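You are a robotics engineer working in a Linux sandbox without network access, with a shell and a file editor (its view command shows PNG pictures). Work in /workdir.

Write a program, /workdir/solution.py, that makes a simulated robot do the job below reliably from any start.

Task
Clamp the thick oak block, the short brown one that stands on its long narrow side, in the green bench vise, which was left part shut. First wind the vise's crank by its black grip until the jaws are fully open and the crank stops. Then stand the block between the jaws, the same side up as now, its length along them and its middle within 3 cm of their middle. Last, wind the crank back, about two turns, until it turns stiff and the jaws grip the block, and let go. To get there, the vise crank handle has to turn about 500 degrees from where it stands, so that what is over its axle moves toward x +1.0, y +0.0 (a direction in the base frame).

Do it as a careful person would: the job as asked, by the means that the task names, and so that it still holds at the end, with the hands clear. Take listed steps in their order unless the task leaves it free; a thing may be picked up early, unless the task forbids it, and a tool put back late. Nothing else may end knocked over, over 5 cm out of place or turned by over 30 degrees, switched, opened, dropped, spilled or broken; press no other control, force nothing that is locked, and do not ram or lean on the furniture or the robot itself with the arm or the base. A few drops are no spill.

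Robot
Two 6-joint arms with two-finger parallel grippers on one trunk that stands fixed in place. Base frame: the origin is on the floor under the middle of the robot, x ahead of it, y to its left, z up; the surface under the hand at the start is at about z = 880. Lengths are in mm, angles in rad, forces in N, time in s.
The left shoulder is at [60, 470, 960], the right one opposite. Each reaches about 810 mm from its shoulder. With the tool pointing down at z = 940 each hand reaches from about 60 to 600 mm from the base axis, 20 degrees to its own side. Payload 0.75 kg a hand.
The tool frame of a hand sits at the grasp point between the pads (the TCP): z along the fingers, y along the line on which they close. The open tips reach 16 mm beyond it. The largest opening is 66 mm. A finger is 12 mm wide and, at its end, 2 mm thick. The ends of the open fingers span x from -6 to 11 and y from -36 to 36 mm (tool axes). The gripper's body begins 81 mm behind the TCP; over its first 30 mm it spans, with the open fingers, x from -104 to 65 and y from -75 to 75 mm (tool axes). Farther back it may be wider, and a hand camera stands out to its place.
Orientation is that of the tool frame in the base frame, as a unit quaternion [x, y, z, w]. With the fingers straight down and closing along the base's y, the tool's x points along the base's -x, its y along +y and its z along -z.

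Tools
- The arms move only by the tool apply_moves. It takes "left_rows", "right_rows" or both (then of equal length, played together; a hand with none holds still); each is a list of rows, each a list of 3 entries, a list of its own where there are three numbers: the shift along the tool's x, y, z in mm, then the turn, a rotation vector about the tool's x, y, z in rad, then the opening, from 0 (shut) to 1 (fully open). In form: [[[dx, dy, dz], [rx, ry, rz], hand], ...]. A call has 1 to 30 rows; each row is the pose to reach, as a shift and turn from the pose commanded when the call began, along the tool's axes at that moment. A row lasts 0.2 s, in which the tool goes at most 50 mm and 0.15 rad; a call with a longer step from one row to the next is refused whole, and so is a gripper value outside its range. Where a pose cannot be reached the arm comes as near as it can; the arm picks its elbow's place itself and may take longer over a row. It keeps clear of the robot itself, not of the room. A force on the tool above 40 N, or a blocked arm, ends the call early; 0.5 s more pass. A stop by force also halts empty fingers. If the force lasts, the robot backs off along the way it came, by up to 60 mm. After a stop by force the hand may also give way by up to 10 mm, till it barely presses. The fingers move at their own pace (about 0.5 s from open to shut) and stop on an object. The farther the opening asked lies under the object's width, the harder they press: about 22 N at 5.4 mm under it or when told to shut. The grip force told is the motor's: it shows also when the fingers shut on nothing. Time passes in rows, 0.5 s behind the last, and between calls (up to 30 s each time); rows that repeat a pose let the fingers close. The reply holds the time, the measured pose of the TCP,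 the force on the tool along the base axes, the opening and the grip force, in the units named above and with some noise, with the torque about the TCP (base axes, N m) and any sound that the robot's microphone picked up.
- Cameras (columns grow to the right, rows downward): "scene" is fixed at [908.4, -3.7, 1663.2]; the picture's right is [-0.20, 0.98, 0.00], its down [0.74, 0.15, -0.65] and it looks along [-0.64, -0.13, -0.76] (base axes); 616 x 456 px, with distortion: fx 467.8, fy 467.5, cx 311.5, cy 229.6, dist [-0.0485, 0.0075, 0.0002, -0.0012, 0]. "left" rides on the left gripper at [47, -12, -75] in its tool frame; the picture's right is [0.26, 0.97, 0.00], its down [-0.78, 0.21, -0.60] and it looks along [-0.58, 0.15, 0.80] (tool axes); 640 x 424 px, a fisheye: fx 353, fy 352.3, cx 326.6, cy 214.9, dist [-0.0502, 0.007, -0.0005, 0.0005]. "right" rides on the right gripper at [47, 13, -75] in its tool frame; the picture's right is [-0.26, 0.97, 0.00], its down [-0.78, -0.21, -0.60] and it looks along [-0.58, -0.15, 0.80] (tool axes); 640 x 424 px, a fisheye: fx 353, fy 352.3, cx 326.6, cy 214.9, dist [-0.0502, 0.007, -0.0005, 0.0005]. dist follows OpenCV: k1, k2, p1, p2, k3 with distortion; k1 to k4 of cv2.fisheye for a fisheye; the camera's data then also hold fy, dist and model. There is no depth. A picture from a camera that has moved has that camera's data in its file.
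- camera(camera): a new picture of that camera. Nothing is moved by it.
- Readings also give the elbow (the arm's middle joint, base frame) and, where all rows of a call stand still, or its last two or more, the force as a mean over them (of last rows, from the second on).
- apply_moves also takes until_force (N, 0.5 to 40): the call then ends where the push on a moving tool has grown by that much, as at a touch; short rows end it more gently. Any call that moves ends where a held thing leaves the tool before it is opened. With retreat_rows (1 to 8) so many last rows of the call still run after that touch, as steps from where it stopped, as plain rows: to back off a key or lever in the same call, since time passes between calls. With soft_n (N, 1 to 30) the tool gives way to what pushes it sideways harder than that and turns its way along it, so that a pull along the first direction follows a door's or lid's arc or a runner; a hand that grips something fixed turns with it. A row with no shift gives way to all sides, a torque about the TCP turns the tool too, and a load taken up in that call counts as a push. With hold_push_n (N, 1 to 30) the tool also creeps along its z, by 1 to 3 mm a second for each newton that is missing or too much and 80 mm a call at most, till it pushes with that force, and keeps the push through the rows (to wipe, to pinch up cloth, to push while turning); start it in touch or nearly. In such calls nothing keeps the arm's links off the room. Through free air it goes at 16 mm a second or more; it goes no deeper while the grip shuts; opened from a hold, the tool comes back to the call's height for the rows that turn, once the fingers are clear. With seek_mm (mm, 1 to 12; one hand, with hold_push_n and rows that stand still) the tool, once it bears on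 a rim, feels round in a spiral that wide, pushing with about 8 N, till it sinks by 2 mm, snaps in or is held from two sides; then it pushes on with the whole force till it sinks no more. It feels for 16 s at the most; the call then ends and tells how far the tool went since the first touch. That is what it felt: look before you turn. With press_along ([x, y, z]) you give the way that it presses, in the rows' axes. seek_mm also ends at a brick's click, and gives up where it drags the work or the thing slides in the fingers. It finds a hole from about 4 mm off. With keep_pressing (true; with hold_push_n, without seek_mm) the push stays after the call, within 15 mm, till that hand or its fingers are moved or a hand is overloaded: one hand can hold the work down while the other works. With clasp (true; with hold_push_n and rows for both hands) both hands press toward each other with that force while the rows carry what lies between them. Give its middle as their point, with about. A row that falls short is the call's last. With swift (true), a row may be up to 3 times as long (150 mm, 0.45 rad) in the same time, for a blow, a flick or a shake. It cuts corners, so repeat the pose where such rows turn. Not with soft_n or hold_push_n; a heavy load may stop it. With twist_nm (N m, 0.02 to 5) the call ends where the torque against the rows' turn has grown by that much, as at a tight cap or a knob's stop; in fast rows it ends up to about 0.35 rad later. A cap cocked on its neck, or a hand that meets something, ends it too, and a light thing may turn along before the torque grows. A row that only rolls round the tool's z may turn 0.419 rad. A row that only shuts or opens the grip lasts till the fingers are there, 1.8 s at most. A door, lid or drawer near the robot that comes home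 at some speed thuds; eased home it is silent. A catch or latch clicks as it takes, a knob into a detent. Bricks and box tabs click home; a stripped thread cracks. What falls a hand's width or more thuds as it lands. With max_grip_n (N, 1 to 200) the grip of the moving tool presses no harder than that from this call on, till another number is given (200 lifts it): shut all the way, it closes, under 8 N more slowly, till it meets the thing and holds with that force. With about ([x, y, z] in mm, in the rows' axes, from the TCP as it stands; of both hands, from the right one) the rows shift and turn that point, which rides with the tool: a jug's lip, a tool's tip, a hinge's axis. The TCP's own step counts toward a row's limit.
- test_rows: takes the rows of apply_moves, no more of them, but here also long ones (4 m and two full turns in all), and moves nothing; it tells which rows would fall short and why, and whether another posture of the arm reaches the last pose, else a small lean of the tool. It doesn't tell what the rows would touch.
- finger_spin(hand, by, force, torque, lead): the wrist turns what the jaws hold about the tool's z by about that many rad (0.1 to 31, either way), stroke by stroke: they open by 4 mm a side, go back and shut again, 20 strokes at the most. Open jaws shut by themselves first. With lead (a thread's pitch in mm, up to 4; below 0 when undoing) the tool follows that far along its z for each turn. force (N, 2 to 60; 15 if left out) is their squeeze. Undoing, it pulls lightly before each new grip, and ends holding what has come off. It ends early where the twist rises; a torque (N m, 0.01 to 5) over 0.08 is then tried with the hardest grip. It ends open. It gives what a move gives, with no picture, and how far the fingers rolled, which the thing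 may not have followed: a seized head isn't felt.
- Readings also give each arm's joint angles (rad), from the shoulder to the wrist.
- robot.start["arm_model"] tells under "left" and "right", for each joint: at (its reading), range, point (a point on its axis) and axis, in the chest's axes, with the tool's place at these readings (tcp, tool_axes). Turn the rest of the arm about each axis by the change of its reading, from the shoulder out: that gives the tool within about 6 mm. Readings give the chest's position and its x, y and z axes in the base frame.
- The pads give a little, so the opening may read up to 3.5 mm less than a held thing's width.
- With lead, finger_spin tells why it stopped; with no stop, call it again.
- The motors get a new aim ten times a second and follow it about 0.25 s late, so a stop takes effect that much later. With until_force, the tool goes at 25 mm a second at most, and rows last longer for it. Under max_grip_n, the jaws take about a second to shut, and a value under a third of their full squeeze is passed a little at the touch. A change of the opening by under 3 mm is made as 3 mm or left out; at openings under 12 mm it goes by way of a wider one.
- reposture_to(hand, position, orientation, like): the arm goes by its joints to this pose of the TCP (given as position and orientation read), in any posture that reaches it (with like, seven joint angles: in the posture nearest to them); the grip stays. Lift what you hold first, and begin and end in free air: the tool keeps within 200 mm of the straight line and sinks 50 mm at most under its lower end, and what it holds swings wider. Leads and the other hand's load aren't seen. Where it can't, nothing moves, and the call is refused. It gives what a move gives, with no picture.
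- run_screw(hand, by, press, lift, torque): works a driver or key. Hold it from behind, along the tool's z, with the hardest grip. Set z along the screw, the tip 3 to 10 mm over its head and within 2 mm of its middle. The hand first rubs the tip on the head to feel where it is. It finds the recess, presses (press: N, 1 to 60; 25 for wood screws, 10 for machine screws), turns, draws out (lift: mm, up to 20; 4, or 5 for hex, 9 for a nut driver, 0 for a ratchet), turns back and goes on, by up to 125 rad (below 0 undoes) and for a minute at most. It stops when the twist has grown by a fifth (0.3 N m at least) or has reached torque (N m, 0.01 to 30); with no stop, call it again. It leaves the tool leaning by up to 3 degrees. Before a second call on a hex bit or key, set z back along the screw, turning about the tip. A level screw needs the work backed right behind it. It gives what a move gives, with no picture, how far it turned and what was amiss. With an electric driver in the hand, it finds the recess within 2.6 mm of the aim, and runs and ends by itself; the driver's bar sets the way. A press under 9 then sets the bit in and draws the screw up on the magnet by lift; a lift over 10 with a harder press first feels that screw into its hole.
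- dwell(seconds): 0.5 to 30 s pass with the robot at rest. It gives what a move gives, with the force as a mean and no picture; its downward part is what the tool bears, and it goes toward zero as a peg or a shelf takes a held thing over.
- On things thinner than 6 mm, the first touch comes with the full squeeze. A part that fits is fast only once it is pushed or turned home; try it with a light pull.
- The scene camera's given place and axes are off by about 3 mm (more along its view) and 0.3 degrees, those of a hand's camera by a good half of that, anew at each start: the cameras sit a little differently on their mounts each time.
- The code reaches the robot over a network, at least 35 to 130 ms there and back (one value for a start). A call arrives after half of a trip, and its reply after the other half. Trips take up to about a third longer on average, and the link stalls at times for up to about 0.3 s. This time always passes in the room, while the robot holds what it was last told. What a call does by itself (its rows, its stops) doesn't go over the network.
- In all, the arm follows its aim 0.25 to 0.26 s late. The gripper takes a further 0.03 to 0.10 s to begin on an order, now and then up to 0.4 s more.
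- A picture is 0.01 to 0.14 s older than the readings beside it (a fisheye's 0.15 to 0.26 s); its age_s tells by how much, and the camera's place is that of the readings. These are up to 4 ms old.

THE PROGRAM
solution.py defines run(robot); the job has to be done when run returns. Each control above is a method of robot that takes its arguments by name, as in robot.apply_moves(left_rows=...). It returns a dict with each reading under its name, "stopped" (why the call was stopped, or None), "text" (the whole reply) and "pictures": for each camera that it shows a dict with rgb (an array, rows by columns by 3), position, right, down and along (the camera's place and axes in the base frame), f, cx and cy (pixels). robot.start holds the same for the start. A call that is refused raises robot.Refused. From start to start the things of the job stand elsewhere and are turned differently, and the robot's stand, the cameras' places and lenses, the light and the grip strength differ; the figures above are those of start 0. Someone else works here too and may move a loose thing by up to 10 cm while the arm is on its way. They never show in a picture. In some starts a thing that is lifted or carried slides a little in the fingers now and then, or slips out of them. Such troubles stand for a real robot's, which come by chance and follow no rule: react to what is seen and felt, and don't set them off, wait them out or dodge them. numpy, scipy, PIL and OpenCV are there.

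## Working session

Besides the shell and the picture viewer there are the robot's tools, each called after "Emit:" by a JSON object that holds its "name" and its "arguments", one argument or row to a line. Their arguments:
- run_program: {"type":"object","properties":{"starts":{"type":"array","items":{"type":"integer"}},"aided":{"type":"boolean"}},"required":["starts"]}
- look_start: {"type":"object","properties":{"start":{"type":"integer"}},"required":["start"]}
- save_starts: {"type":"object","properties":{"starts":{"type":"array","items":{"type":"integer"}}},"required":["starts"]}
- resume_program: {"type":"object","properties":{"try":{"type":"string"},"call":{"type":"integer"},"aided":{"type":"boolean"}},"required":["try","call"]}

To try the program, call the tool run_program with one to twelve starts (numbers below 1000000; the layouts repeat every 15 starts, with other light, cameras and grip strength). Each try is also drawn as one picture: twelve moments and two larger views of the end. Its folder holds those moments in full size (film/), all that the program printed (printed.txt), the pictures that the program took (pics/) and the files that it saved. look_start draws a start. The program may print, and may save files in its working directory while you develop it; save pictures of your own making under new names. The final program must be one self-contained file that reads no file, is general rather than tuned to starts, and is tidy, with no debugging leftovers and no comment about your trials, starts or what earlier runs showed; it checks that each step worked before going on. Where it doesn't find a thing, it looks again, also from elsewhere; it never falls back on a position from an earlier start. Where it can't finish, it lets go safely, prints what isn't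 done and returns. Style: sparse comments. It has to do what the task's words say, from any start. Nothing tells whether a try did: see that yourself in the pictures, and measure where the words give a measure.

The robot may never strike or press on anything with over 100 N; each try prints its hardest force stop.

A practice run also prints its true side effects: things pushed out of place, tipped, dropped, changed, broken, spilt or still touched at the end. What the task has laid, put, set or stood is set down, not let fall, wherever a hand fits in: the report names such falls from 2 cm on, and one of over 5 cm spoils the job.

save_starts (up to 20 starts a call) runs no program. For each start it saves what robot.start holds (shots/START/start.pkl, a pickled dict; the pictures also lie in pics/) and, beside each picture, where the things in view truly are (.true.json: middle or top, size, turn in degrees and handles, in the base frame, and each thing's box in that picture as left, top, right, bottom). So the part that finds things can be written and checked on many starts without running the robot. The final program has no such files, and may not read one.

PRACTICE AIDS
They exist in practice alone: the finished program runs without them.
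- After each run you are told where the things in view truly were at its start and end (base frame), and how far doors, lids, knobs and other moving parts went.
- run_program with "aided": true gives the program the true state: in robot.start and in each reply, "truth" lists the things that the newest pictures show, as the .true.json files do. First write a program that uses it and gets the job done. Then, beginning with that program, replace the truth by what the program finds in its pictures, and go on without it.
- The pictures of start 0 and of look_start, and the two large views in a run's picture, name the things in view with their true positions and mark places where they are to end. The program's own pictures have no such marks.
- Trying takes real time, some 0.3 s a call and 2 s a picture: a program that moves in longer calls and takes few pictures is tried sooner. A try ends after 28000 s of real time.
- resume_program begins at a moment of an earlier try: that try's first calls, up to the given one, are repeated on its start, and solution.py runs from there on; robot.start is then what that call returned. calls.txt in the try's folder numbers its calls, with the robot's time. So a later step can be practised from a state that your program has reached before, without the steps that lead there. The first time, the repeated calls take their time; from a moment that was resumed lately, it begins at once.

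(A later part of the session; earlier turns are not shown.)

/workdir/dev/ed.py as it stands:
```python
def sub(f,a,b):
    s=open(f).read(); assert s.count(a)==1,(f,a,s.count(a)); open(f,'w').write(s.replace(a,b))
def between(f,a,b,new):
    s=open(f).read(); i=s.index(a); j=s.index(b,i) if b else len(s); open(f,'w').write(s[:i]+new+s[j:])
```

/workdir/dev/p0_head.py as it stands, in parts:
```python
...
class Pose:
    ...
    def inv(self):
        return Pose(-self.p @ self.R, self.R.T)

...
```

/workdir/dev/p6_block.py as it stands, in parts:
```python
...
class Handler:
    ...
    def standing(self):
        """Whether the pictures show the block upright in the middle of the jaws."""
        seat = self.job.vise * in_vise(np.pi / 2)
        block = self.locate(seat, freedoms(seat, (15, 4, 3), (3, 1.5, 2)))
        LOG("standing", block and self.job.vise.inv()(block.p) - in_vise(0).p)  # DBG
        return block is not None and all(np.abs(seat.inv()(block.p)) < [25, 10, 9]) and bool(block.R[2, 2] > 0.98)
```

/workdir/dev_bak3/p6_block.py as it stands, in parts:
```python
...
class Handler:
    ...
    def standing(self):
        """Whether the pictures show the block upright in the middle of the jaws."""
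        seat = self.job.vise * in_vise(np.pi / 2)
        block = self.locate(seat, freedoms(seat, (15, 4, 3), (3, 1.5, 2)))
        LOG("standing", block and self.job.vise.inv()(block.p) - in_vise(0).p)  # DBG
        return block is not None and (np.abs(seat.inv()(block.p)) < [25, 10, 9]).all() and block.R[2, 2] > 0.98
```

Emit:
{"name": "run_program", "arguments": {
  "starts": [19,20,21,22,23,24,26,27],
  "aided": true
}}

```text
start 19: the program crashed; ended at 323 s after 198 calls; force stops 0; side effects: none; picture: runs/013_start19/film.png
truly, at the start (base frame, mm): vise crank handle middle [295.0, 211.0, 925.0], turned to 500.0 degrees (shut 0.0, open 2880.0); oak corner block middle [560.0, 267.0, 922.0], turned 45.0 degrees; vise jaws top [405.0, 118.0, 960.0], turned -135.0 degrees; vise sliding jaw middle [385.0, 138.0, 960.0], slid to 8.3 (shut 0.0, open 48.0)
truly, at the end (base frame, mm): vise crank handle middle [297.0, 225.0, 959.0], turned to 1.9 degrees (shut 0.0, open 2880.0); oak corner block middle [397.0, 127.0, 1002.0], turned 47.0 degrees; vise sliding jaw middle [379.0, 144.0, 960.0], slid to 0.0 (shut 0.0, open 48.0)
truly, parts that move: vise crank handle turns from 0 (shut) to 2880 (open) degrees: 500 at the start, -0 to 500.4 on the way, 1.9 at the end; vise sliding jaw slides from 0 (shut) to 48 (open) mm: 8.3 at the start, 0 to 8.3 on the way, 0 at the end
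Traceback (most recent call last):
  File "solution.py", line 1393, in run
    job.run()
    ~~~~~~~^^
  File "solution.py", line 1378, in run
    self.wind(1, CLAMPED + rad(10), rad(25), "the crank did not turn stiff on the block")
    ~~~~~~~~~^^^^^^^^^^^^^^^^^^^^^^^^^^^^^^^^^^^^^^^^^^^^^^^^^^^^^^^^^^^^^^^^^^^^^^^^^^^^
  File "solution.py", line 1369, in wind
    if not self.crank.wind(way, due, doubt):
           ~~~~~~~~~~~~~~~^^^^^^^^^^^^^^^^^
  File "solution.py", line 973, in wind
    if not self.take(stance):
           ~~~~~~~~~^^^^^^^^
  File "solution.py", line 918, in take
    if self.approach(stance) and self.arm.reach(self.command(on_grip(self.job.angle, *stance)), 2.5, 12.0):
       ~~~~~~~~~~~~~^^^^^^^^
  File "solution.py", line 908, in approach
    if not there or not self.sight() or abs(job.angle - before) > STEP:
                        ~~~~~~~~~~^^
  File "solution.py", line 864, in sight
    body = fitted(pose, job.angle, shift, 3, 8).pose
           ~~~~~~^^^^^^^^^^^^^^^^^^^^^^^^^^^^^^
  File "solution.py", line 860, in fitted
    return search(view, vise_shape, pose, angle, S, [(BENCH_SHAPE + IN_JAWS * job.loaded, pose)])
                                                                    ~~~~~~~~^~~~~~~~~~~~
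TypeError: can't multiply sequence by non-int of type 'numpy.bool'

start 20: the program crashed; ended at 278 s after 162 calls; force stops 1, the hardest at 40 N; side effects: none; picture: runs/013_start20/film.png
truly, at the start (base frame, mm): vise crank handle middle [358.0, -109.0, 925.0], turned to 500.0 degrees (shut 0.0, open 2880.0); oak corner block middle [674.0, -245.0, 922.0], turned 0.0 degrees; vise jaws top [370.0, -253.0, 960.0], turned 180.0 degrees; vise sliding jaw middle [370.0, -225.0, 960.0], slid to 8.3 (shut 0.0, open 48.0)
truly, at the end (base frame, mm): vise crank handle middle [370.0, -101.0, 959.0], turned to 0.0 degrees (shut 0.0, open 2880.0); oak corner block middle [372.0, -246.0, 1002.0], turned 0.0 degrees; vise sliding jaw middle [370.0, -217.0, 960.0], slid to -0.0 (shut 0.0, open 48.0); wood glue bottle middle [370.0, -720.0, 962.0], turned 160.0 degrees
truly, parts that move: vise crank handle turns from 0 (shut) to 2880 (open) degrees: 500 at the start, -0 to 500.2 on the way, 0 at the end; vise sliding jaw slides from 0 (shut) to 48 (open) mm: 8.3 at the start, 0 to 8.3 on the way, -0 at the end
Traceback (most recent call last):
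  File "solution.py", line 1393, in run
    job.run()
    ~~~~~~~^^
  File "solution.py", line 1378, in run
    self.wind(1, CLAMPED + rad(10), rad(25), "the crank did not turn stiff on the block")
    ~~~~~~~~~^^^^^^^^^^^^^^^^^^^^^^^^^^^^^^^^^^^^^^^^^^^^^^^^^^^^^^^^^^^^^^^^^^^^^^^^^^^^
  File "solution.py", line 1369, in wind
    if not self.crank.wind(way, due, doubt):
           ~~~~~~~~~~~~~~~^^^^^^^^^^^^^^^^^
  File "solution.py", line 973, in wind
    if not self.take(stance):
           ~~~~~~~~~^^^^^^^^
  File "solution.py", line 918, in take
    if self.approach(stance) and self.arm.reach(self.command(on_grip(self.job.angle, *stance)), 2.5, 12.0):
       ~~~~~~~~~~~~~^^^^^^^^
  File "solution.py", line 908, in approach
    if not there or not self.sight() or abs(job.angle - before) > STEP:
                        ~~~~~~~~~~^^
  File "solution.py", line 864, in sight
    body = fitted(pose, job.angle, shift, 3, 8).pose
           ~~~~~~^^^^^^^^^^^^^^^^^^^^^^^^^^^^^^
  File "solution.py", line 860, in fitted
    return search(view, vise_shape, pose, angle, S, [(BENCH_SHAPE + IN_JAWS * job.loaded, pose)])
                                                                    ~~~~~~~~^~~~~~~~~~~~
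TypeError: can't multiply sequence by non-int of type 'numpy.bool'

start 21: the program crashed; ended at 336 s after 213 calls; force stops 0; side effects: none; picture: runs/013_start21/film.png
truly, at the start (base frame, mm): vise crank handle middle [358.0, -59.0, 925.0], turned to 500.0 degrees (shut 0.0, open 2880.0); oak corner block middle [673.0, -257.0, 922.0], turned 0.0 degrees; vise jaws top [370.0, -203.0, 960.0], turned 180.0 degrees; vise sliding jaw middle [370.0, -175.0, 960.0], slid to 8.3 (shut 0.0, open 48.0)
truly, at the end (base frame, mm): vise crank handle middle [370.0, -51.0, 959.0], turned to 0.0 degrees (shut 0.0, open 2880.0); oak corner block middle [366.0, -196.0, 1002.0], turned 2.0 degrees; vise sliding jaw middle [370.0, -167.0, 960.0], slid to 0.0 (shut 0.0, open 48.0); wood glue bottle middle [370.0, -670.0, 962.0], turned 160.0 degrees; masking tape roll middle [310.0, -810.0, 898.0], turned 0.0 degrees
truly, parts that move: vise crank handle turns from 0 (shut) to 2880 (open) degrees: 500 at the start, -0 to 501.9 on the way, 0 at the end; vise sliding jaw slides from 0 (shut) to 48 (open) mm: 8.3 at the start, 0 to 8.4 on the way, 0 at the end
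Traceback (most recent call last):
  File "solution.py", line 1393, in run
    job.run()
    ~~~~~~~^^
  File "solution.py", line 1378, in run
    self.wind(1, CLAMPED + rad(10), rad(25), "the crank did not turn stiff on the block")
    ~~~~~~~~~^^^^^^^^^^^^^^^^^^^^^^^^^^^^^^^^^^^^^^^^^^^^^^^^^^^^^^^^^^^^^^^^^^^^^^^^^^^^
  File "solution.py", line 1369, in wind
    if not self.crank.wind(way, due, doubt):
           ~~~~~~~~~~~~~~~^^^^^^^^^^^^^^^^^
  File "solution.py", line 973, in wind
    if not self.take(stance):
           ~~~~~~~~~^^^^^^^^
  File "solution.py", line 918, in take
    if self.approach(stance) and self.arm.reach(self.command(on_grip(self.job.angle, *stance)), 2.5, 12.0):
       ~~~~~~~~~~~~~^^^^^^^^
  File "solution.py", line 908, in approach
    if not there or not self.sight() or abs(job.angle - before) > STEP:
                        ~~~~~~~~~~^^
  File "solution.py", line 864, in sight
    body = fitted(pose, job.angle, shift, 3, 8).pose
           ~~~~~~^^^^^^^^^^^^^^^^^^^^^^^^^^^^^^
  File "solution.py", line 860, in fitted
    return search(view, vise_shape, pose, angle, S, [(BENCH_SHAPE + IN_JAWS * job.loaded, pose)])
                                                                    ~~~~~~~~^~~~~~~~~~~~
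TypeError: can't multiply sequence by non-int of type 'numpy.bool'

start 22: the program crashed; ended at 267 s after 158 calls; force stops 0; side effects: none; picture: runs/013_start22/film.png
truly, at the start (base frame, mm): vise crank handle middle [358.0, -59.0, 925.0], turned to 500.0 degrees (shut 0.0, open 2880.0); oak corner block middle [602.0, -231.0, 922.0], turned 0.0 degrees; vise jaws top [370.0, -203.0, 960.0], turned 180.0 degrees; vise sliding jaw middle [370.0, -175.0, 960.0], slid to 8.3 (shut 0.0, open 48.0)
truly, at the end (base frame, mm): vise crank handle middle [370.0, -51.0, 959.0], turned to 0.0 degrees (shut 0.0, open 2880.0); oak corner block middle [369.0, -194.0, 1002.0], turned 0.0 degrees; vise jaws top [370.0, -195.0, 960.0], turned 180.0 degrees; vise sliding jaw middle [370.0, -167.0, 960.0], slid to -0.0 (shut 0.0, open 48.0); wood glue bottle middle [370.0, -670.0, 962.0], turned 160.0 degrees; masking tape roll middle [310.0, -810.0, 898.0], turned 0.0 degrees
truly, parts that move: vise crank handle turns from 0 (shut) to 2880 (open) degrees: 500 at the start, -0 to 500.2 on the way, 0 at the end; vise sliding jaw slides from 0 (shut) to 48 (open) mm: 8.3 at the start, 0 to 8.3 on the way, -0 at the end
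Traceback (most recent call last):
  File "solution.py", line 1393, in run
    job.run()
    ~~~~~~~^^
  File "solution.py", line 1378, in run
    self.wind(1, CLAMPED + rad(10), rad(25), "the crank did not turn stiff on the block")
    ~~~~~~~~~^^^^^^^^^^^^^^^^^^^^^^^^^^^^^^^^^^^^^^^^^^^^^^^^^^^^^^^^^^^^^^^^^^^^^^^^^^^^
  File "solution.py", line 1369, in wind
    if not self.crank.wind(way, due, doubt):
           ~~~~~~~~~~~~~~~^^^^^^^^^^^^^^^^^
  File "solution.py", line 973, in wind
    if not self.take(stance):
           ~~~~~~~~~^^^^^^^^
  File "solution.py", line 918, in take
    if self.approach(stance) and self.arm.reach(self.command(on_grip(self.job.angle, *stance)), 2.5, 12.0):
       ~~~~~~~~~~~~~^^^^^^^^
  File "solution.py", line 908, in approach
    if not there or not self.sight() or abs(job.angle - before) > STEP:
                        ~~~~~~~~~~^^
  File "solution.py", line 864, in sight
    body = fitted(pose, job.angle, shift, 3, 8).pose
           ~~~~~~^^^^^^^^^^^^^^^^^^^^^^^^^^^^^^
  File "solution.py", line 860, in fitted
    return search(view, vise_shape, pose, angle, S, [(BENCH_SHAPE + IN_JAWS * job.loaded, pose)])
                                                                    ~~~~~~~~^~~~~~~~~~~~
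TypeError: can't multiply sequence by non-int of type 'numpy.bool'

start 23: the program crashed; ended at 294 s after 187 calls; force stops 2, the hardest at 40 N; side effects: none; picture: runs/013_start23/film.png
truly, at the start (base frame, mm): vise crank handle middle [358.0, -159.0, 925.0], turned to 500.0 degrees (shut 0.0, open 2880.0); oak corner block middle [534.0, -333.0, 922.0], turned 0.0 degrees; vise jaws top [370.0, -303.0, 960.0], turned 180.0 degrees; vise sliding jaw middle [370.0, -275.0, 960.0], slid to 8.3 (shut 0.0, open 48.0)
truly, at the end (base frame, mm): vise crank handle middle [370.0, -151.0, 959.0], turned to 0.0 degrees (shut 0.0, open 2880.0); oak corner block middle [364.0, -296.0, 1002.0], turned 0.0 degrees; vise sliding jaw middle [370.0, -267.0, 960.0], slid to 0.0 (shut 0.0, open 48.0); wood glue bottle middle [370.0, -770.0, 962.0], turned 160.0 degrees
truly, parts that move: vise crank handle turns from 0 (shut) to 2880 (open) degrees: 500 at the start, -0 to 500.3 on the way, 0 at the end; vise sliding jaw slides from 0 (shut) to 48 (open) mm: 8.3 at the start, 0 to 8.3 on the way, 0 at the end
Traceback (most recent call last):
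  File "solution.py", line 1393, in run
    job.run()
    ~~~~~~~^^
  File "solution.py", line 1378, in run
    self.wind(1, CLAMPED + rad(10), rad(25), "the crank did not turn stiff on the block")
    ~~~~~~~~~^^^^^^^^^^^^^^^^^^^^^^^^^^^^^^^^^^^^^^^^^^^^^^^^^^^^^^^^^^^^^^^^^^^^^^^^^^^^
  File "solution.py", line 1369, in wind
    if not self.crank.wind(way, due, doubt):
           ~~~~~~~~~~~~~~~^^^^^^^^^^^^^^^^^
  File "solution.py", line 973, in wind
    if not self.take(stance):
           ~~~~~~~~~^^^^^^^^
  File "solution.py", line 918, in take
    if self.approach(stance) and self.arm.reach(self.command(on_grip(self.job.angle, *stance)), 2.5, 12.0):
       ~~~~~~~~~~~~~^^^^^^^^
  File "solution.py", line 908, in approach
    if not there or not self.sight() or abs(job.angle - before) > STEP:
                        ~~~~~~~~~~^^
  File "solution.py", line 864, in sight
    body = fitted(pose, job.angle, shift, 3, 8).pose
           ~~~~~~^^^^^^^^^^^^^^^^^^^^^^^^^^^^^^
  File "solution.py", line 860, in fitted
    return search(view, vise_shape, pose, angle, S, [(BENCH_SHAPE + IN_JAWS * job.loaded, pose)])
                                                                    ~~~~~~~~^~~~~~~~~~~~
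TypeError: can't multiply sequence by non-int of type 'numpy.bool'

start 24: the program crashed; ended at 267 s after 154 calls; force stops 0; side effects: none; picture: runs/013_start24/film.png
truly, at the start (base frame, mm): vise crank handle middle [358.0, -59.0, 925.0], turned to 500.0 degrees (shut 0.0, open 2880.0); oak corner block middle [638.0, -211.0, 922.0], turned 0.0 degrees; vise jaws top [370.0, -203.0, 960.0], turned 180.0 degrees; vise sliding jaw middle [370.0, -175.0, 960.0], slid to 8.3 (shut 0.0, open 48.0)
truly, at the end (base frame, mm): vise crank handle middle [370.0, -51.0, 959.0], turned to 0.0 degrees (shut 0.0, open 2880.0); oak corner block middle [370.0, -195.0, 1002.0], turned 0.0 degrees; vise sliding jaw middle [370.0, -167.0, 960.0], slid to 0.0 (shut 0.0, open 48.0); wood glue bottle middle [370.0, -670.0, 962.0], turned 160.0 degrees; masking tape roll middle [310.0, -810.0, 898.0], turned 0.0 degrees
truly, parts that move: vise crank handle turns from 0 (shut) to 2880 (open) degrees: 500 at the start, -0 to 500 on the way, 0 at the end; vise sliding jaw slides from 0 (shut) to 48 (open) mm: 8.3 at the start, 0 to 8.3 on the way, 0 at the end
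Traceback (most recent call last):
  File "solution.py", line 1393, in run
    job.run()
    ~~~~~~~^^
  File "solution.py", line 1378, in run
    self.wind(1, CLAMPED + rad(10), rad(25), "the crank did not turn stiff on the block")
    ~~~~~~~~~^^^^^^^^^^^^^^^^^^^^^^^^^^^^^^^^^^^^^^^^^^^^^^^^^^^^^^^^^^^^^^^^^^^^^^^^^^^^
  File "solution.py", line 1369, in wind
    if not self.crank.wind(way, due, doubt):
           ~~~~~~~~~~~~~~~^^^^^^^^^^^^^^^^^
  File "solution.py", line 973, in wind
    if not self.take(stance):
           ~~~~~~~~~^^^^^^^^
  File "solution.py", line 918, in take
    if self.approach(stance) and self.arm.reach(self.command(on_grip(self.job.angle, *stance)), 2.5, 12.0):
       ~~~~~~~~~~~~~^^^^^^^^
  File "solution.py", line 908, in approach
    if not there or not self.sight() or abs(job.angle - before) > STEP:
                        ~~~~~~~~~~^^
  File "solution.py", line 864, in sight
    body = fitted(pose, job.angle, shift, 3, 8).pose
           ~~~~~~^^^^^^^^^^^^^^^^^^^^^^^^^^^^^^
  File "solution.py", line 860, in fitted
    return search(view, vise_shape, pose, angle, S, [(BENCH_SHAPE + IN_JAWS * job.loaded, pose)])
                                                                    ~~~~~~~~^~~~~~~~~~~~
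TypeError: can't multiply sequence by non-int of type 'numpy.bool'

start 26: the program crashed; ended at 296 s after 168 calls; force stops 0; side effects: none; picture: runs/013_start26/film.png
truly, at the start (base frame, mm): vise crank handle middle [295.0, 211.0, 925.0], turned to 500.0 degrees (shut 0.0, open 2880.0); oak corner block middle [602.0, 257.0, 922.0], turned 45.0 degrees; vise jaws top [405.0, 118.0, 960.0], turned -135.0 degrees; vise sliding jaw middle [385.0, 138.0, 960.0], slid to 8.3 (shut 0.0, open 48.0)
truly, at the end (base frame, mm): vise crank handle middle [297.0, 225.0, 959.0], turned to 0.7 degrees (shut 0.0, open 2880.0); oak corner block middle [398.0, 124.0, 1002.0], turned 46.0 degrees; vise sliding jaw middle [379.0, 144.0, 960.0], slid to 0.0 (shut 0.0, open 48.0)
truly, parts that move: vise crank handle turns from 0 (shut) to 2880 (open) degrees: 500 at the start, -0 to 500.5 on the way, 0.7 at the end; vise sliding jaw slides from 0 (shut) to 48 (open) mm: 8.3 at the start, 0 to 8.3 on the way, 0 at the end
Traceback (most recent call last):
  File "solution.py", line 1393, in run
    job.run()
    ~~~~~~~^^
  File "solution.py", line 1378, in run
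    self.wind(1, CLAMPED + rad(10), rad(25), "the crank did not turn stiff on the block")
    ~~~~~~~~~^^^^^^^^^^^^^^^^^^^^^^^^^^^^^^^^^^^^^^^^^^^^^^^^^^^^^^^^^^^^^^^^^^^^^^^^^^^^
  File "solution.py", line 1369, in wind
    if not self.crank.wind(way, due, doubt):
           ~~~~~~~~~~~~~~~^^^^^^^^^^^^^^^^^
  File "solution.py", line 973, in wind
    if not self.take(stance):
           ~~~~~~~~~^^^^^^^^
  File "solution.py", line 918, in take
    if self.approach(stance) and self.arm.reach(self.command(on_grip(self.job.angle, *stance)), 2.5, 12.0):
       ~~~~~~~~~~~~~^^^^^^^^
  File "solution.py", line 908, in approach
    if not there or not self.sight() or abs(job.angle - before) > STEP:
                        ~~~~~~~~~~^^
  File "solution.py", line 864, in sight
    body = fitted(pose, job.angle, shift, 3, 8).pose
           ~~~~~~^^^^^^^^^^^^^^^^^^^^^^^^^^^^^^
  File "solution.py", line 860, in fitted
    return search(view, vise_shape, pose, angle, S, [(BENCH_SHAPE + IN_JAWS * job.loaded, pose)])
                                                                    ~~~~~~~~^~~~~~~~~~~~
TypeError: can't multiply sequence by non-int of type 'numpy.bool'

start 27: the program crashed; ended at 284 s after 171 calls; force stops 0; side effects: none; picture: runs/013_start27/film.png
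truly, at the start (base frame, mm): vise crank handle middle [408.0, -59.0, 925.0], turned to 500.0 degrees (shut 0.0, open 2880.0); oak corner block middle [664.0, -274.0, 922.0], turned 0.0 degrees; vise jaws top [420.0, -203.0, 960.0], turned 180.0 degrees; vise sliding jaw middle [420.0, -175.0, 960.0], slid to 8.3 (shut 0.0, open 48.0)
truly, at the end (base frame, mm): vise crank handle middle [420.0, -51.0, 959.0], turned to 0.0 degrees (shut 0.0, open 2880.0); oak corner block middle [416.0, -193.0, 1002.0], turned 0.0 degrees; vise sliding jaw middle [420.0, -167.0, 960.0], slid to 0.0 (shut 0.0, open 48.0); wood glue bottle middle [420.0, -670.0, 962.0], turned 160.0 degrees; masking tape roll middle [360.0, -810.0, 898.0], turned 0.0 degrees
truly, parts that move: vise crank handle turns from 0 (shut) to 2880 (open) degrees: 500 at the start, -0 to 500.3 on the way, 0 at the end; vise sliding jaw slides from 0 (shut) to 48 (open) mm: 8.3 at the start, 0 to 8.3 on the way, 0 at the end
Traceback (most recent call last):
  File "solution.py", line 1393, in run
    job.run()
    ~~~~~~~^^
  File "solution.py", line 1378, in run
    self.wind(1, CLAMPED + rad(10), rad(25), "the crank did not turn stiff on the block")
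    ~~~~~~~~~^^^^^^^^^^^^^^^^^^^^^^^^^^^^^^^^^^^^^^^^^^^^^^^^^^^^^^^^^^^^^^^^^^^^^^^^^^^^
  File "solution.py", line 1369, in wind
    if not self.crank.wind(way, due, doubt):
           ~~~~~~~~~~~~~~~^^^^^^^^^^^^^^^^^
  File "solution.py", line 973, in wind
    if not self.take(stance):
           ~~~~~~~~~^^^^^^^^
  File "solution.py", line 918, in take
    if self.approach(stance) and self.arm.reach(self.command(on_grip(self.job.angle, *stance)), 2.5, 12.0):
       ~~~~~~~~~~~~~^^^^^^^^
  File "solution.py", line 908, in approach
    if not there or not self.sight() or abs(job.angle - before) > STEP:
                        ~~~~~~~~~~^^
  File "solution.py", line 864, in sight
    body = fitted(pose, job.angle, shift, 3, 8).pose
           ~~~~~~^^^^^^^^^^^^^^^^^^^^^^^^^^^^^^
  File "solution.py", line 860, in fitted
    return search(view, vise_shape, pose, angle, S, [(BENCH_SHAPE + IN_JAWS * job.loaded, pose)])
                                                                    ~~~~~~~~^~~~~~~~~~~~
TypeError: can't multiply sequence by non-int of type 'numpy.bool'
```

```bash
cd /workdir/dev; python3 - <<'EOF'
from ed import *
sub('p6_block.py','return block is not None and (np.abs(seat.inv()(block.p)) < [25, 10, 9]).all() and block.R[2, 2] > 0.98','return block is not None and all(np.abs(seat.inv()(block.p)) < [25, 10, 9]) and bool(block.R[2, 2] > 0.98)')
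EOF
cat > lg.sh <<'EOF'
#!/bin/bash
# short digest of the logs of a run
for d in /workdir/runs/$1_*; do echo "== $(basename $d)"; grep -E '^(seated|fold|INSERT|PICK|PUT|standing|post False|SOUND|WOUND|SLIP)|REPLY|FAILED|NO ROUTE|NOT THERE|refused' $d/log.txt | sed -E "s/REPLY \['stopped in row [0-9]+ \([a-z]+ hand\): (the force on the tool passed its limit)?/STOP/; s/\(the readings.*//; s/np.float64//g" | cut -c1-110 | tr '\n' '|'; echo; done
EOF
chmod +x lg.sh; ./lg.sh 013; cd ../runs; grep -h '^    sent' 013_start19/log.txt | cut -c1-140 | head -40
```

```text
== 013_start19
WOUND 2.3|PICK FAILED 65.8|seated [-3.4  4.   3.4]|standing [ 3.7 -1.1 -0.4]|
== 013_start20
left STOP at 40 N |WOUND 0.13|seated [1.5 0.1 0.4]|standing [-1.8 -2.3 -0.2]|
== 013_start21
WOUND 0.02|PICK FAILED 65.9|seated [-3.2 -2.1  2.2]|standing [-1.4  4.   0.5]|
== 013_start22
WOUND -0.18|seated [ 0.8 -0.3 -0.5]|standing [-0.1 -0.2 -0.7]|
== 013_start23
left STOP at 40 N |  TAKE FAILED (70, (-1.63383009595095)) 66.0|left STOP at 40 N |WOUND -0.07|seated [-4.  -2.6  0.2]|standing [-2.6  4.4 -1.3]|
== 013_start24
WOUND -0.12|seated [ 1.1 -0.2  0.3]|standing [-1.3 -1.3 -0.7]|
== 013_start26
left NO ROUTE [ 0.2  0.8  2.4  1.4  1.7 -1.5] [ 0.9 -0.3  2.8  2.7  0.3 -2.5]|  TAKE FAILED (50, (0.31238278723959656)) 65.5|left NO ROUTE [ 0.2  0.8  2.4  1.4  1.7 -1.5] [ 1.7  0.   2.1 -0.8  1.5  0.9]|  TAKE FAILED (20, (-0.7348147639570013)) 65.5|left NO ROUTE [ 0.2  0.8  2.4  1.4  1.7 -1.5] [ 1.  -0.5  2.3 -0.1  1.   0.2]|  TAKE FAILED (20, (0.050583399440446986)) 65.5|left NO ROUTE [ 0.2  0.8  2.4  1.4  1.7 -1.5] [ 0.9 -0.3  2.8  2.7  0.3 -2.5]|  TAKE FAILED (50, (0.31238278723959656)) 65.5|WOUND 0.32|seated [-0.5 -0.5  0.9]|standing [1.2 0.5 0. ]|
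== 013_start27
WOUND 0.04|seated [-3.3  1.8  1. ]|standing [ 5.3  5.1 -3.8]|
    sent 480 done 486.1 lead 6.3 push 0 F 13 [-3.9 -8.6 -8.5] 15.5 [-1.2  5.  -8.9] 5.54 [-2.7  0.3 -1.4] 485.0
    sent 460 done 462.9 lead 3.1 push 3 F 15 [-9.3 -9.8 -7.1] 15.7 [-6.7  3.2 -9.9] 8.82 [-6.8  1.6 -1.2] 459.4
    sent 440 done 441.9 lead 2.1 push 5 F 11 [-9.8 -3.3 -3.5] 15.3 [ -9.1   0.6 -10.2] 11.11 [-10.8   1.5   0.2] 435.2
    sent 420 done 421.3 lead 1.5 push 5 F 8 [-5.6 -5.4 -1.7] 15.3 [-8.9 -2.1 -7.5] 12.61 [-13.3  -0.1   4. ] 412.7
    sent 400 done 398.7 lead -1.1 push 0 F 5 [-4.6  2.3  1.4] 15.6 [-1.8  3.2 -5.5] 11.82 [-11.1   1.7   7.1] 389.0
    sent 380 done 379.5 lead -0.3 push 11 F 14 [ -7.9  -2.6 -11. ] 15.6 [-0.8  3.7 -7.3] 11.69 [-8.5  3.6  8. ] 369.1
    sent 349 done 350.7 lead 2.1 push 6 F 6 [-3.1 -4.6  3. ] 15.9 [-4.6 -1.  -4.1] -0.31 [-1.6  0.5 -3.1] 346.4
    sent 329 done 332.7 lead 4.2 push 10 F 11 [-9.8 -5.9  0.2] 16.0 [-6.2 -4.1  0.5] -2.33 [-2.6 -0.3 -3.8] 323.3
    sent 309 done 309.6 lead 1.1 push 10 F 16 [-16.4  -1.5   0.3] 16.0 [-6.2 -2.6  1.4] -3.18 [-5.6 -1.7 -4.1] 299.6
    sent 289 done 286.9 lead -1.7 push 9 F 17 [-16.3   0.    4.9] 16.0 [-6.3 -2.   1.8] -1.49 [-8.8 -2.8 -2.4] 278.1
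    sent 269 done 266.8 lead -1.7 push 10 F 20 [-17.    2.3   9.6] 15.9 [-6.2 -1.8  2.5] 0.33 [-10.5  -3.2   0.6] 260.1
    sent 249 done 247.1 lead -1.5 push 7 F 21 [-18.    3.7  11.1] 15.9 [-5.3 -1.3  3. ] 1.83 [-10.7  -2.8   4.1] 242.7
    sent 222 done 222.3 lead 0.6 push -1 F 13 [-11.3   0.8   7.3] 15.9 [-0.3 -2.4  3.5] -0.41 [-0.5 -2.   2.1] 222.8
    sent 202 done 201.0 lead -0.7 push -3 F 13 [-10.    1.5   7.5] 15.9 [-0.5 -1.   3.5] -0.2 [-0.3 -1.6  3.8] 201.7
    sent 182 done 181.0 lead -0.7 push -3 F 18 [-12.1   7.6  11.5] 15.9 [-0.2  0.8  3.3] -0.22 [ 0.1 -0.1  4.8] 182.6
    sent 162 done 160.8 lead -0.9 push -3 F 15 [-9.6  8.8  8. ] 15.9 [0.5 1.5 3.2] -0.59 [1.  1.6 5.1] 163.7
    sent 160 done 159.8 lead 0.1 push -3 F 11 [-5.1  5.2  8.4] 15.9 [0.6 1.  2.5] -0.54 [1.  1.7 5. ] 162.6
    sent 142 done 142.9 lead 0.5 push -5 F 6 [-4.8 -3.2  1.5] 16.6 [-2.3  0.5 -2.4] 0.38 [-1.8  0.1 -1.3] 142.9
    sent 122 done 121.3 lead -1.2 push -7 F 7 [-1.7  1.1  7. ] 16.6 [-3.8 -1.5  0.2] -0.84 [-3.6 -0.6 -1.6] 120.7
    sent 102 done 102.7 lead 0.2 push -7 F 9 [-5.4 -3.8  6.6] 16.5 [-2.6 -1.   1.1] -0.6 [-4.4 -1.2 -0.7] 101.3
    sent 82 done 83.4 lead 0.9 push -10 F 13 [-6.2 -3.1 11.4] 16.5 [-2.7 -0.9  1. ] 0.42 [-4.8 -1.3  0.6] 81.1
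    sent 63 done 63.4 lead 0.7 push -8 F 10 [-2.5  7.3  6.9] 16.4 [-2.4 -1.6  1.5] 1.09 [-4.8 -1.7  2.4] 60.5
    sent 42 done 41.8 lead 0.0 push 5 F 8 [-6.1 -5.6  1.7] 16.2 [-1.  -0.6  1.1] 0.01 [-0.7 -0.4  0.8] 41.3
    sent 26 done 25.9 lead -0.6 push 4 F 8 [-2.2 -7.   3.7] 16.2 [-0.2  0.7  1.9] -0.31 [-1.1 -0.2  1.6] 24.8
    sent 20 done 22.5 lead 2.1 push 7 F 8 [-5.7 -5.3  1.1] 15.6 [-1.7 -1.8 -1.5] 0.0 [ 0.2 -0.1 -0.3] 23.3
    sent 17 done 19.9 lead 2.5 push 8 F 13 [-8.7 -6.2  6.7] 15.6 [-2.4 -1.7 -1.8] 0.0 [ 0.1  0.1 -0.6] 20.0
    sent 14 done 17.4 lead 3.0 push 8 F 12 [-8.9 -4.7  6. ] 15.6 [-3.1 -2.1 -1.6] 0.0 [-0.1  0.3 -0.8] 16.8
    sent 11 done 13.5 lead 2.1 push 8 F 11 [-7.7 -5.1  5.6] 15.5 [-2.3 -1.3 -2.1] 0.0 [-0.2  0.5 -1.5] 12.1
    sent 8 done 10.1 lead 1.7 push 6 F 8 [-5.3 -4.9  3.1] 15.5 [-2.3 -0.8 -1.7] 0.0 [-0.5  0.8 -2. ] 8.0
    sent 5 done 6.8 lead 1.4 push 6 F 7 [-3.8 -5.3  2.6] 15.3 [-1.9 -0.6 -1.8] 0.0 [-0.7  1.  -2.5] 3.8
    sent 2 done 4.0 lead 1.6 push 6 F 10 [-3.9 -5.6  7.1] 15.2 [-2.3 -0.8 -2.1] 0.0 [-0.9  1.  -3.1] -0.0
    sent -1 done 5.5 lead 6.1 push 11 F 14 [ -7.3 -10.3   5.7] 15.3 [-6.2 -5.  -2.5] 0.0 [-0.5  0.8 -3.6] -0.0
    sent -4 done 5.7 lead 9.3 push 18 F 19 [-13.8 -12.3   6.1] 15.2 [-9.8 -7.8 -2.6] 0.0 [-0.3  0.6 -3.6] -0.0
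    sent -7 done 5.7 lead 12.3 push 18 F 20 [-18.3  -6.5  -2.4] 15.2 [-13.1 -10.3  -3.1] 0.0 [-0.2  0.6 -3.6] -0.0
    sent -10 done 5.9 lead 15.5 push 28 F 29 [-25.7 -12.9  -4.7] 15.2 [-16.7 -13.1  -3.3] 0.0 [-0.2  0.5 -3.5] -0.0
    sent -13 done 6.1 lead 18.7 push 34 F 34 [-30.  -16.3  -3.2] 15.3 [-20.  -16.   -4.1] 0.0 [-0.1  0.5 -3.5] -0.0
```

```bash
cd /workdir/dev; ls; cat build.sh; wc -l p*.py dbg.py
```

```text
a.txt
b.txt
build.sh
c.txt
cal.py
col.py
common.py
dbg.py
dims.pkl
dv.py
e1.py
e2.py
ed.py
kin.py
lg.sh
mont.py
mot.py
p0_head.py
p1_shape.py
p2_view.py
p3_find.py
p4_arm.py
p5_crank.py
p6_block.py
p8_job.py
rect.py
t1.py
t10.py
t11.py
t12.py
t13.py
t14.py
t15.py
t16.py
t17.py
t18.py
t19.py
t2.py
t20.py
t21.py
t3.py
t4.py
t5.py
t6.py
t7.py
t8.py
t9.py
x1.py
x2.py
x3.py
#!/bin/bash
cd /workdir/dev
if [ "$1" = final ]; then cat p[0-9]_*.py | grep -v '# DBG$' > ../solution.py
else cat p[0-9]_*.py dbg.py $1 > ../solution.py; fi
python3 -m py_compile ../solution.py && wc -l ../solution.py; rm -rf ../__pycache__
   62 p0_head.py
  137 p1_shape.py
  217 p2_view.py
   77 p3_find.py
  272 p4_arm.py
  223 p5_crank.py
  274 p6_block.py
  136 p8_job.py
   69 dbg.py
 1467 total
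```

```bash
cd /workdir/dev; cat p0_head.py p4_arm.py
```

```text
"""Open the bench vise by its crank, stand the oak block between the jaws and clamp it."""
from collections import namedtuple
from itertools import chain, groupby, islice, product

import cv2
import numpy as np
from scipy.spatial.transform import Rotation

BENCH = 880.0
EYE = np.eye(3)
UP = EYE[2]
rad = np.radians


def rot(v):
    return cv2.Rodrigues(np.asarray(v, float))[0]


def rotvec(m):
    return Rotation.from_matrix(m).as_rotvec()


def norm(v):
    return np.linalg.norm(v, axis=-1)


def unit(v):
    return v / np.maximum(norm(v), 1e-9)[..., None]


def grid(xs, ys, z=0.0):
    return np.array([(x, y, z) for x in xs for y in ys], float)


class Pose:
    def __init__(self, p, R=EYE):
        self.p, self.R = np.array(p, float), np.array(R, float)

    def __call__(self, x):
        return np.asarray(x, float) @ self.R.T + self.p

    def __mul__(self, other):
        return Pose(self(other.p), self.R @ other.R)

    def inv(self):
        return Pose(-self.p @ self.R, self.R.T)

    def shifted(self, d):
        return Pose(self.p + d, self.R)

    def gap(self, other):
        return norm(self.p - other.p), norm(rotvec(self.R.T @ other.R))

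    @property
    def yaw(self):
        return np.arctan2(self.R[1, 0] - self.R[0, 1], self.R[0, 0] + self.R[1, 1])


def upright(x, y, z, yaw):
    return Pose([x, y, z], rot(UP * yaw))


# ---------------------------------------------------------------- arms

class Unfinished(Exception):
    pass


ORIGIN = Pose([0, 0, 0])
WRIST = np.array([0, 0, -200.0])
TRUNK = [slab(-245, 180, 605, 700, 835), Rod(np.array([-205.0, 0, 835]), np.array([-205.0, 0, 1600]), 40, OTHER)], ORIGIN
HAND_BODY = [slab(-104, -25, 30, -135, -81), slab(-30, 30, 75, -135, -65), slab(25, 68, 35, -95, -62),
             slab(-24, 24, 50, -65, -25), slab(-12, 14, 34, -25, 16)]
HAND_POINTS = np.vstack([grid((-6, 11), (-36, 36), 16), grid((-25, 22), (-55, 55), -40), grid((-60,), (-30, 30), -135)]
                        + [grid((-28, 28), (-75, 0, 75), z) for z in (-65, -100)]
                        + [grid((65,), (-35, 0, 35), z) for z in (-62, -95)]
                        + [grid((-104,), (-30, 0, 30), z) for z in (-85, -120)]
                        + [grid((-35, 35), (-35, 35), z) for z in (-160, -215)])
SHOULDER, ELBOW = np.eye(6)[1:3]


def distance(points, things):
    """Least distance of the points from a list of (shape, pose)."""
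    least = np.inf
    for shape, pose in things:
        local = pose.inv()(points)
        for part in shape:
            if isinstance(part, Box):
                over = np.maximum(part.lo - local, local - part.hi)
                d = norm(np.maximum(over, 0)) + np.minimum(over.max(1), 0)
            else:
                span = part.b - part.a
                share = np.clip((local - part.a) @ span / (span @ span), 0, 1)
                d = norm(local - part.a - np.outer(share, span)) - part.r
            least = min(least, d.min())
    return least


def swing(a, b, axis):
    return np.arctan2(cross(a, b) @ axis, a @ b - (a @ axis) * (b @ axis))


def cross(a, b):
    return np.array([a[1] * b[2] - a[2] * b[1], a[2] * b[0] - a[0] * b[2], a[0] * b[1] - a[1] * b[0]])


def wrap(angle):
    return (angle + np.pi) % (2 * np.pi) - np.pi


def leaning(tilt):
    """Tool axes with the fingers down and leaning toward +x."""
    return rot([0, np.pi - rad(tilt), 0])


def line(start, goal, step):
    turn = rotvec(start.R.T @ goal.R)
    n = max(1, int(np.ceil(max(norm(goal.p - start.p) / step, norm(turn) / 0.13))))
    return [Pose(start.p + (goal.p - start.p) * i / n, start.R @ rot(turn * i / n)) for i in range(1, n + 1)]


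def joined(stops, step):
    return [pose for a, b in zip(stops, stops[1:]) for pose in line(a, b, step)]


def legs(stops, step=0.025):
    """Postures evenly spaced between the given ones."""
    return [q for a, b in zip(stops, stops[1:]) for q in np.linspace(a, b, int(np.abs(b - a).max() / step) + 2)[1:]]


class Arm:
    JOINTS = [0, 1, 3, 4, 5, 6]

    def __init__(self, robot, side):
        self.robot, self.side = robot, side
        model = robot.start["arm_model"][side]
        chest = Pose(robot.start["chest position"], np.array(robot.start["chest axes"]).T)
        self.limits = np.array(model["range"])[self.JOINTS]
        self.points = chest(np.array(model["point"])[self.JOINTS])
        self.axes = unit(np.array(model["axis"])[self.JOINTS] @ chest.R.T)
        self.tool = chest * Pose(model["tcp"], Rotation.from_matrix(np.array(model["tool_axes"]).T).as_matrix())
        self.tool, self.points, self.axes = self.chain(-np.array(model["at"])[self.JOINTS])
        self.shoulder = self.points[1]
        self.read(robot.start)
        self.aim, self.opening = self.pose, 1.0
        self.mount = self.pose.inv() * View(robot.start["pictures"][side], side).pose

    def chain(self, q):
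        frame, points, axes = ORIGIN, [], []
        for point, axis, angle in zip(self.points, self.axes, q):
            points.append(frame(point))
            axes.append(frame.R @ axis)
            turn = rot(axis * angle)
            frame = frame * Pose(point - turn @ point, turn)
        return frame * self.tool, np.array(points), np.array(axes)

    def at(self, q):
        return self.chain(q)[0]

    def solve(self, pose, bend=1):
        """Joint angles for a pose, elbow up and the wrist bent to the given side; stretched if out of reach."""
        a, (_, shoulder, elbow, _, wrist, _) = self.axes, self.points
        turn = pose.R @ self.tool.R.T
        target = pose.p + turn @ (wrist - self.tool.p) - shoulder
        upper, lower = elbow - shoulder, wrist - elbow
        cosine = (target @ target - upper @ upper - lower @ lower) / (2 * norm(upper) * norm(lower))
        q0 = swing(cross(a[1], UP), target, a[0])
        q2 = np.arccos(np.clip(cosine, -1, 1)) - swing(upper, lower, a[2])
        q1 = swing(upper + rot(a[2] * q2) @ lower, rot(-a[0] * q0) @ target, a[1])
        rest = (rot(a[0] * q0) @ rot(a[1] * q1) @ rot(a[2] * q2)).T @ turn
        q4 = bend * np.arccos(np.clip(a[3] @ rest @ a[5] * np.sign(a[3] @ a[5]), -1, 1))
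        q3 = swing(rot(a[4] * q4) @ a[5], rest @ a[5], a[3])
        q5 = swing(a[4], (rot(a[3] * q3) @ rot(a[4] * q4)).T @ rest @ a[4], a[5])
        return np.array([q0, q1, q2, q3, q4, q5])

    def near(self, pose):
        """Joint angles for a pose in the arm's present kind of posture."""
        return self.q + wrap(self.solve(pose, 1 if self.q[4] > 0 else -1) - self.q)

    def drawn_in(self, pose, elbow):
        """The pose, shifted toward the shoulder until the elbow is bent this much."""
        inward = unit((self.shoulder - pose(WRIST)) * [1, 1, 0])
        options = (pose.shifted(d * inward) for d in range(0, 150, 2))
        return next((option for option in options if self.solve(option)[2] >= elbow), pose)

    def ease(self, q):
        """Margin (rad) of a posture from joint limits, a straight elbow and a straight wrist."""
        return min((q - self.limits[:, 0]).min(), (self.limits[:, 1] - q).min(), 0.6 * (q[2] - 0.22), abs(q[4]) - 0.2)

    def ease_along(self, poses, bend=1):
        postures = [self.solve(pose, bend) for pose in poses]
        least = min(map(self.ease, postures))
        return least if least < 0 or np.abs(np.diff(postures, axis=0)).max(initial=0) < 0.7 else -1.0

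    def room(self, q, things):
        """Distance of the hand and forearm from the things and from the robot itself."""
        pose, points, _ = self.chain(q)
        forearm = points[2] + np.outer([0, 0.25, 0.5, 0.75], points[4] - points[2])
        hand = pose(HAND_POINTS)
        return min(distance(np.vstack([hand, forearm - 35 * UP, forearm + 35 * UP]), [TRUNK, *things]),
                   distance(hand, [(self.links(pose, points)[:2], ORIGIN)]))

    def links(self, pose, points):
        ends = [self.shoulder - 130 * UP, self.shoulder, points[2], points[4], pose([0, 0, -120])]
        return [Rod(a, b, r, OTHER) for a, b, r in zip(ends, ends[1:], (55, 45, 40, 40))]

    def solids(self, q=None):
        pose, points, _ = self.chain(self.q if q is None else q)
        return [(self.links(pose, points), ORIGIN), (HAND_BODY, pose)]

    def read(self, reply):
        name = self.side + "_"
        self.pose = Pose(reply[name + "position"], Rotation.from_quat(reply[name + "orientation"]).as_matrix())
        self.q = np.array(reply[name + "joint angles"])[self.JOINTS]
        self.force = np.array(reply[name + "ft_force"])
        self.width = reply[name + "width"]

    def play(self, poses, opening=None):
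        """Runs through the poses, one a row. False if a stop cut that short."""
        if opening is not None:
            self.opening = opening
        for i in range(0, len(poses), 30):
            part, back = poses[i:i + 30], self.aim.inv()
            rows = [[(back * pose).p.tolist(), rotvec((back * pose).R).tolist(), self.opening] for pose in part]
            reply = self.robot.apply_moves(**{self.side + "_rows": rows})
            self.read(reply)
            self.aim = self.pose if reply["stopped"] else part[-1]
            DBG_REPLY(self, reply)  # DBG
            if reply["stopped"]:
                return False
        return True

    def through(self, goals, step=30.0, opening=None):
        return self.play(joined([self.aim, *goals], step) + goals[-1:], opening)

    def follow(self, postures, step=45.0):
        poses, marks = [self.at(q) for q in postures], [self.aim]
        for pose, after in zip(poses, poses[1:]):
            if marks[-1].gap(after)[0] > 0.9 * step or marks[-1].gap(after)[1] > 0.125:
                marks.append(pose)
        return self.through(marks[1:] + poses[-1:], step)

    def fingers(self, opening):
        return any(self.play([self.aim] * 4, opening) for _ in range(3))

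    def reach(self, goal, within=2.0, step=20.0, straight=True, stops=0):
        """Brings the reading to the goal. The command leads by what each soft, sticking joint needs."""
        end, before, extra = self.near(goal), None, np.zeros(6)
        for _ in range(7 + stops):
            off, turn = self.pose.gap(goal)
            if off < within and turn < 0.01 * within:
                break
            now = self.near(self.pose)
            if before is not None:
                stuck = (np.abs(now - before) < 0.3 * np.abs(end - before)) & ((end - now) * (end - before) > 0)
                extra = np.clip(2 * extra + end - now, -0.008, 0.008) * stuck
            path = [self.near(pose) for pose in line(self.pose, goal, 10.0)] if straight else legs([now, end], 0.01)
            path = np.array(path) + self.near(self.aim) - now + extra
            path[:, 2] = np.maximum(path[:, 2], 0.28)
            lead, before = self.at(path[-1]).p - goal.p, now
            if norm(lead) > 70 or lead[2] < -25:
                break
            if not self.follow(path, step):
                stops, before = stops - 1, None
                if stops < 0:
                    return False
        if self.pose.gap(goal)[0] > within: LOG("  reach off", self.side, self.pose.p - goal.p, "lead", self.aim.p - self.pose.p)  # DBG
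        return self.pose.gap(goal)[0] < within + 4

    def fold(self, elbow):
        """Bends a stretched elbow and lifts the hand a little.

        Drawing straight in would add the friction of shoulder and elbow up to a stop by force,
        so the hand rises by the shoulder alone and comes down by the elbow alone.
        """
        start, by = self.near(self.aim), max(elbow - self.q[2], 0)
        top = start - (by / 2 + 0.09) * SHOULDER
        path = legs([start, top - 0.035 * (SHOULDER + ELBOW), top, top + by * ELBOW], 0.01)
        wrists = [self.at(q)(WRIST) - self.at(start)(WRIST) for q in path]
        return self.follow([self.near(self.aim.shifted(shift)) for shift in wrists], 15.0)

    def route(self, end, things):
        """Postures from here to the given one that keep clear of the things; None if none are found."""
        def clear(path):
            return all(self.room(q, things) > min(40.0, ends[0] + 60 * norm(q - start), ends[1] + 60 * norm(q - end))
                       for q in path[::3])

        def lifted(q, height):
            return [self.solve(self.drawn_in(self.at(q).shifted(height * UP), 0.5), np.sign(q[4]))] if height else []

        start, rng = self.q, np.random.default_rng(0)
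        ends = self.room(start, things) - 8, self.room(end, things) - 8
        options = [[]] + [lifted(start, a) + lifted(end, b)
                          for h in (60, 120, 200) for a, b in ((h, 0), (0, h), (h, h))]
        middle = (start + end) / 2 + [0, -0.3, -0.2, 0, 0, 0]
        options += [[middle + rng.normal(size=6) * (0.1 + i / 250)] for i in range(150)]
        options += [lifted(start, 100) + stops + lifted(end, 100) for stops in options[10::2]]
        for stops in options:
            if all(self.ease(q) > 0 for q in stops) and clear(legs([start, *stops, end])):
                return legs([start, *stops, end])
        return None

    def reposture(self, q):
        pose = self.at(q)
        try:
            reply = self.robot.reposture_to(hand=self.side, position=pose.p.tolist(), like=np.insert(q, 2, 0).tolist(),
                                            orientation=Rotation.from_matrix(pose.R).as_quat().tolist())
        except self.robot.Refused:
            LOG("reposture refused", q, self.q)  # DBG
            return False
        self.read(reply)
        self.aim = self.pose if reply["stopped"] else pose
        LOG("reposture", q, self.q, reply["stopped"])  # DBG
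        return not reply["stopped"]

    def travel(self, end, things):
        """Goes to a posture through free air, by the joints where the wrist is straight. True on arrival."""
        for _ in range(4):
            path = None if end is None or self.ease(end) < 0 else self.route(end, things)
            if path is None:
                LOG(self.side, "NO ROUTE", self.q, end)  # DBG
                return False
            parts = [(straight, list(part)) for straight, part in groupby(path, key=lambda q: abs(q[4]) < 0.2)]
            went = all(self.reposture(part[-1]) if straight else self.follow(part) for straight, part in parts)
            if went and np.abs(self.q - end).max() < 0.3:
                return True
            LOG(self.side, "NOT THERE", self.q, end)  # DBG
            if went:
                return self.reposture(end)
            if self.q[2] > 1.3:
                break
        return False
```

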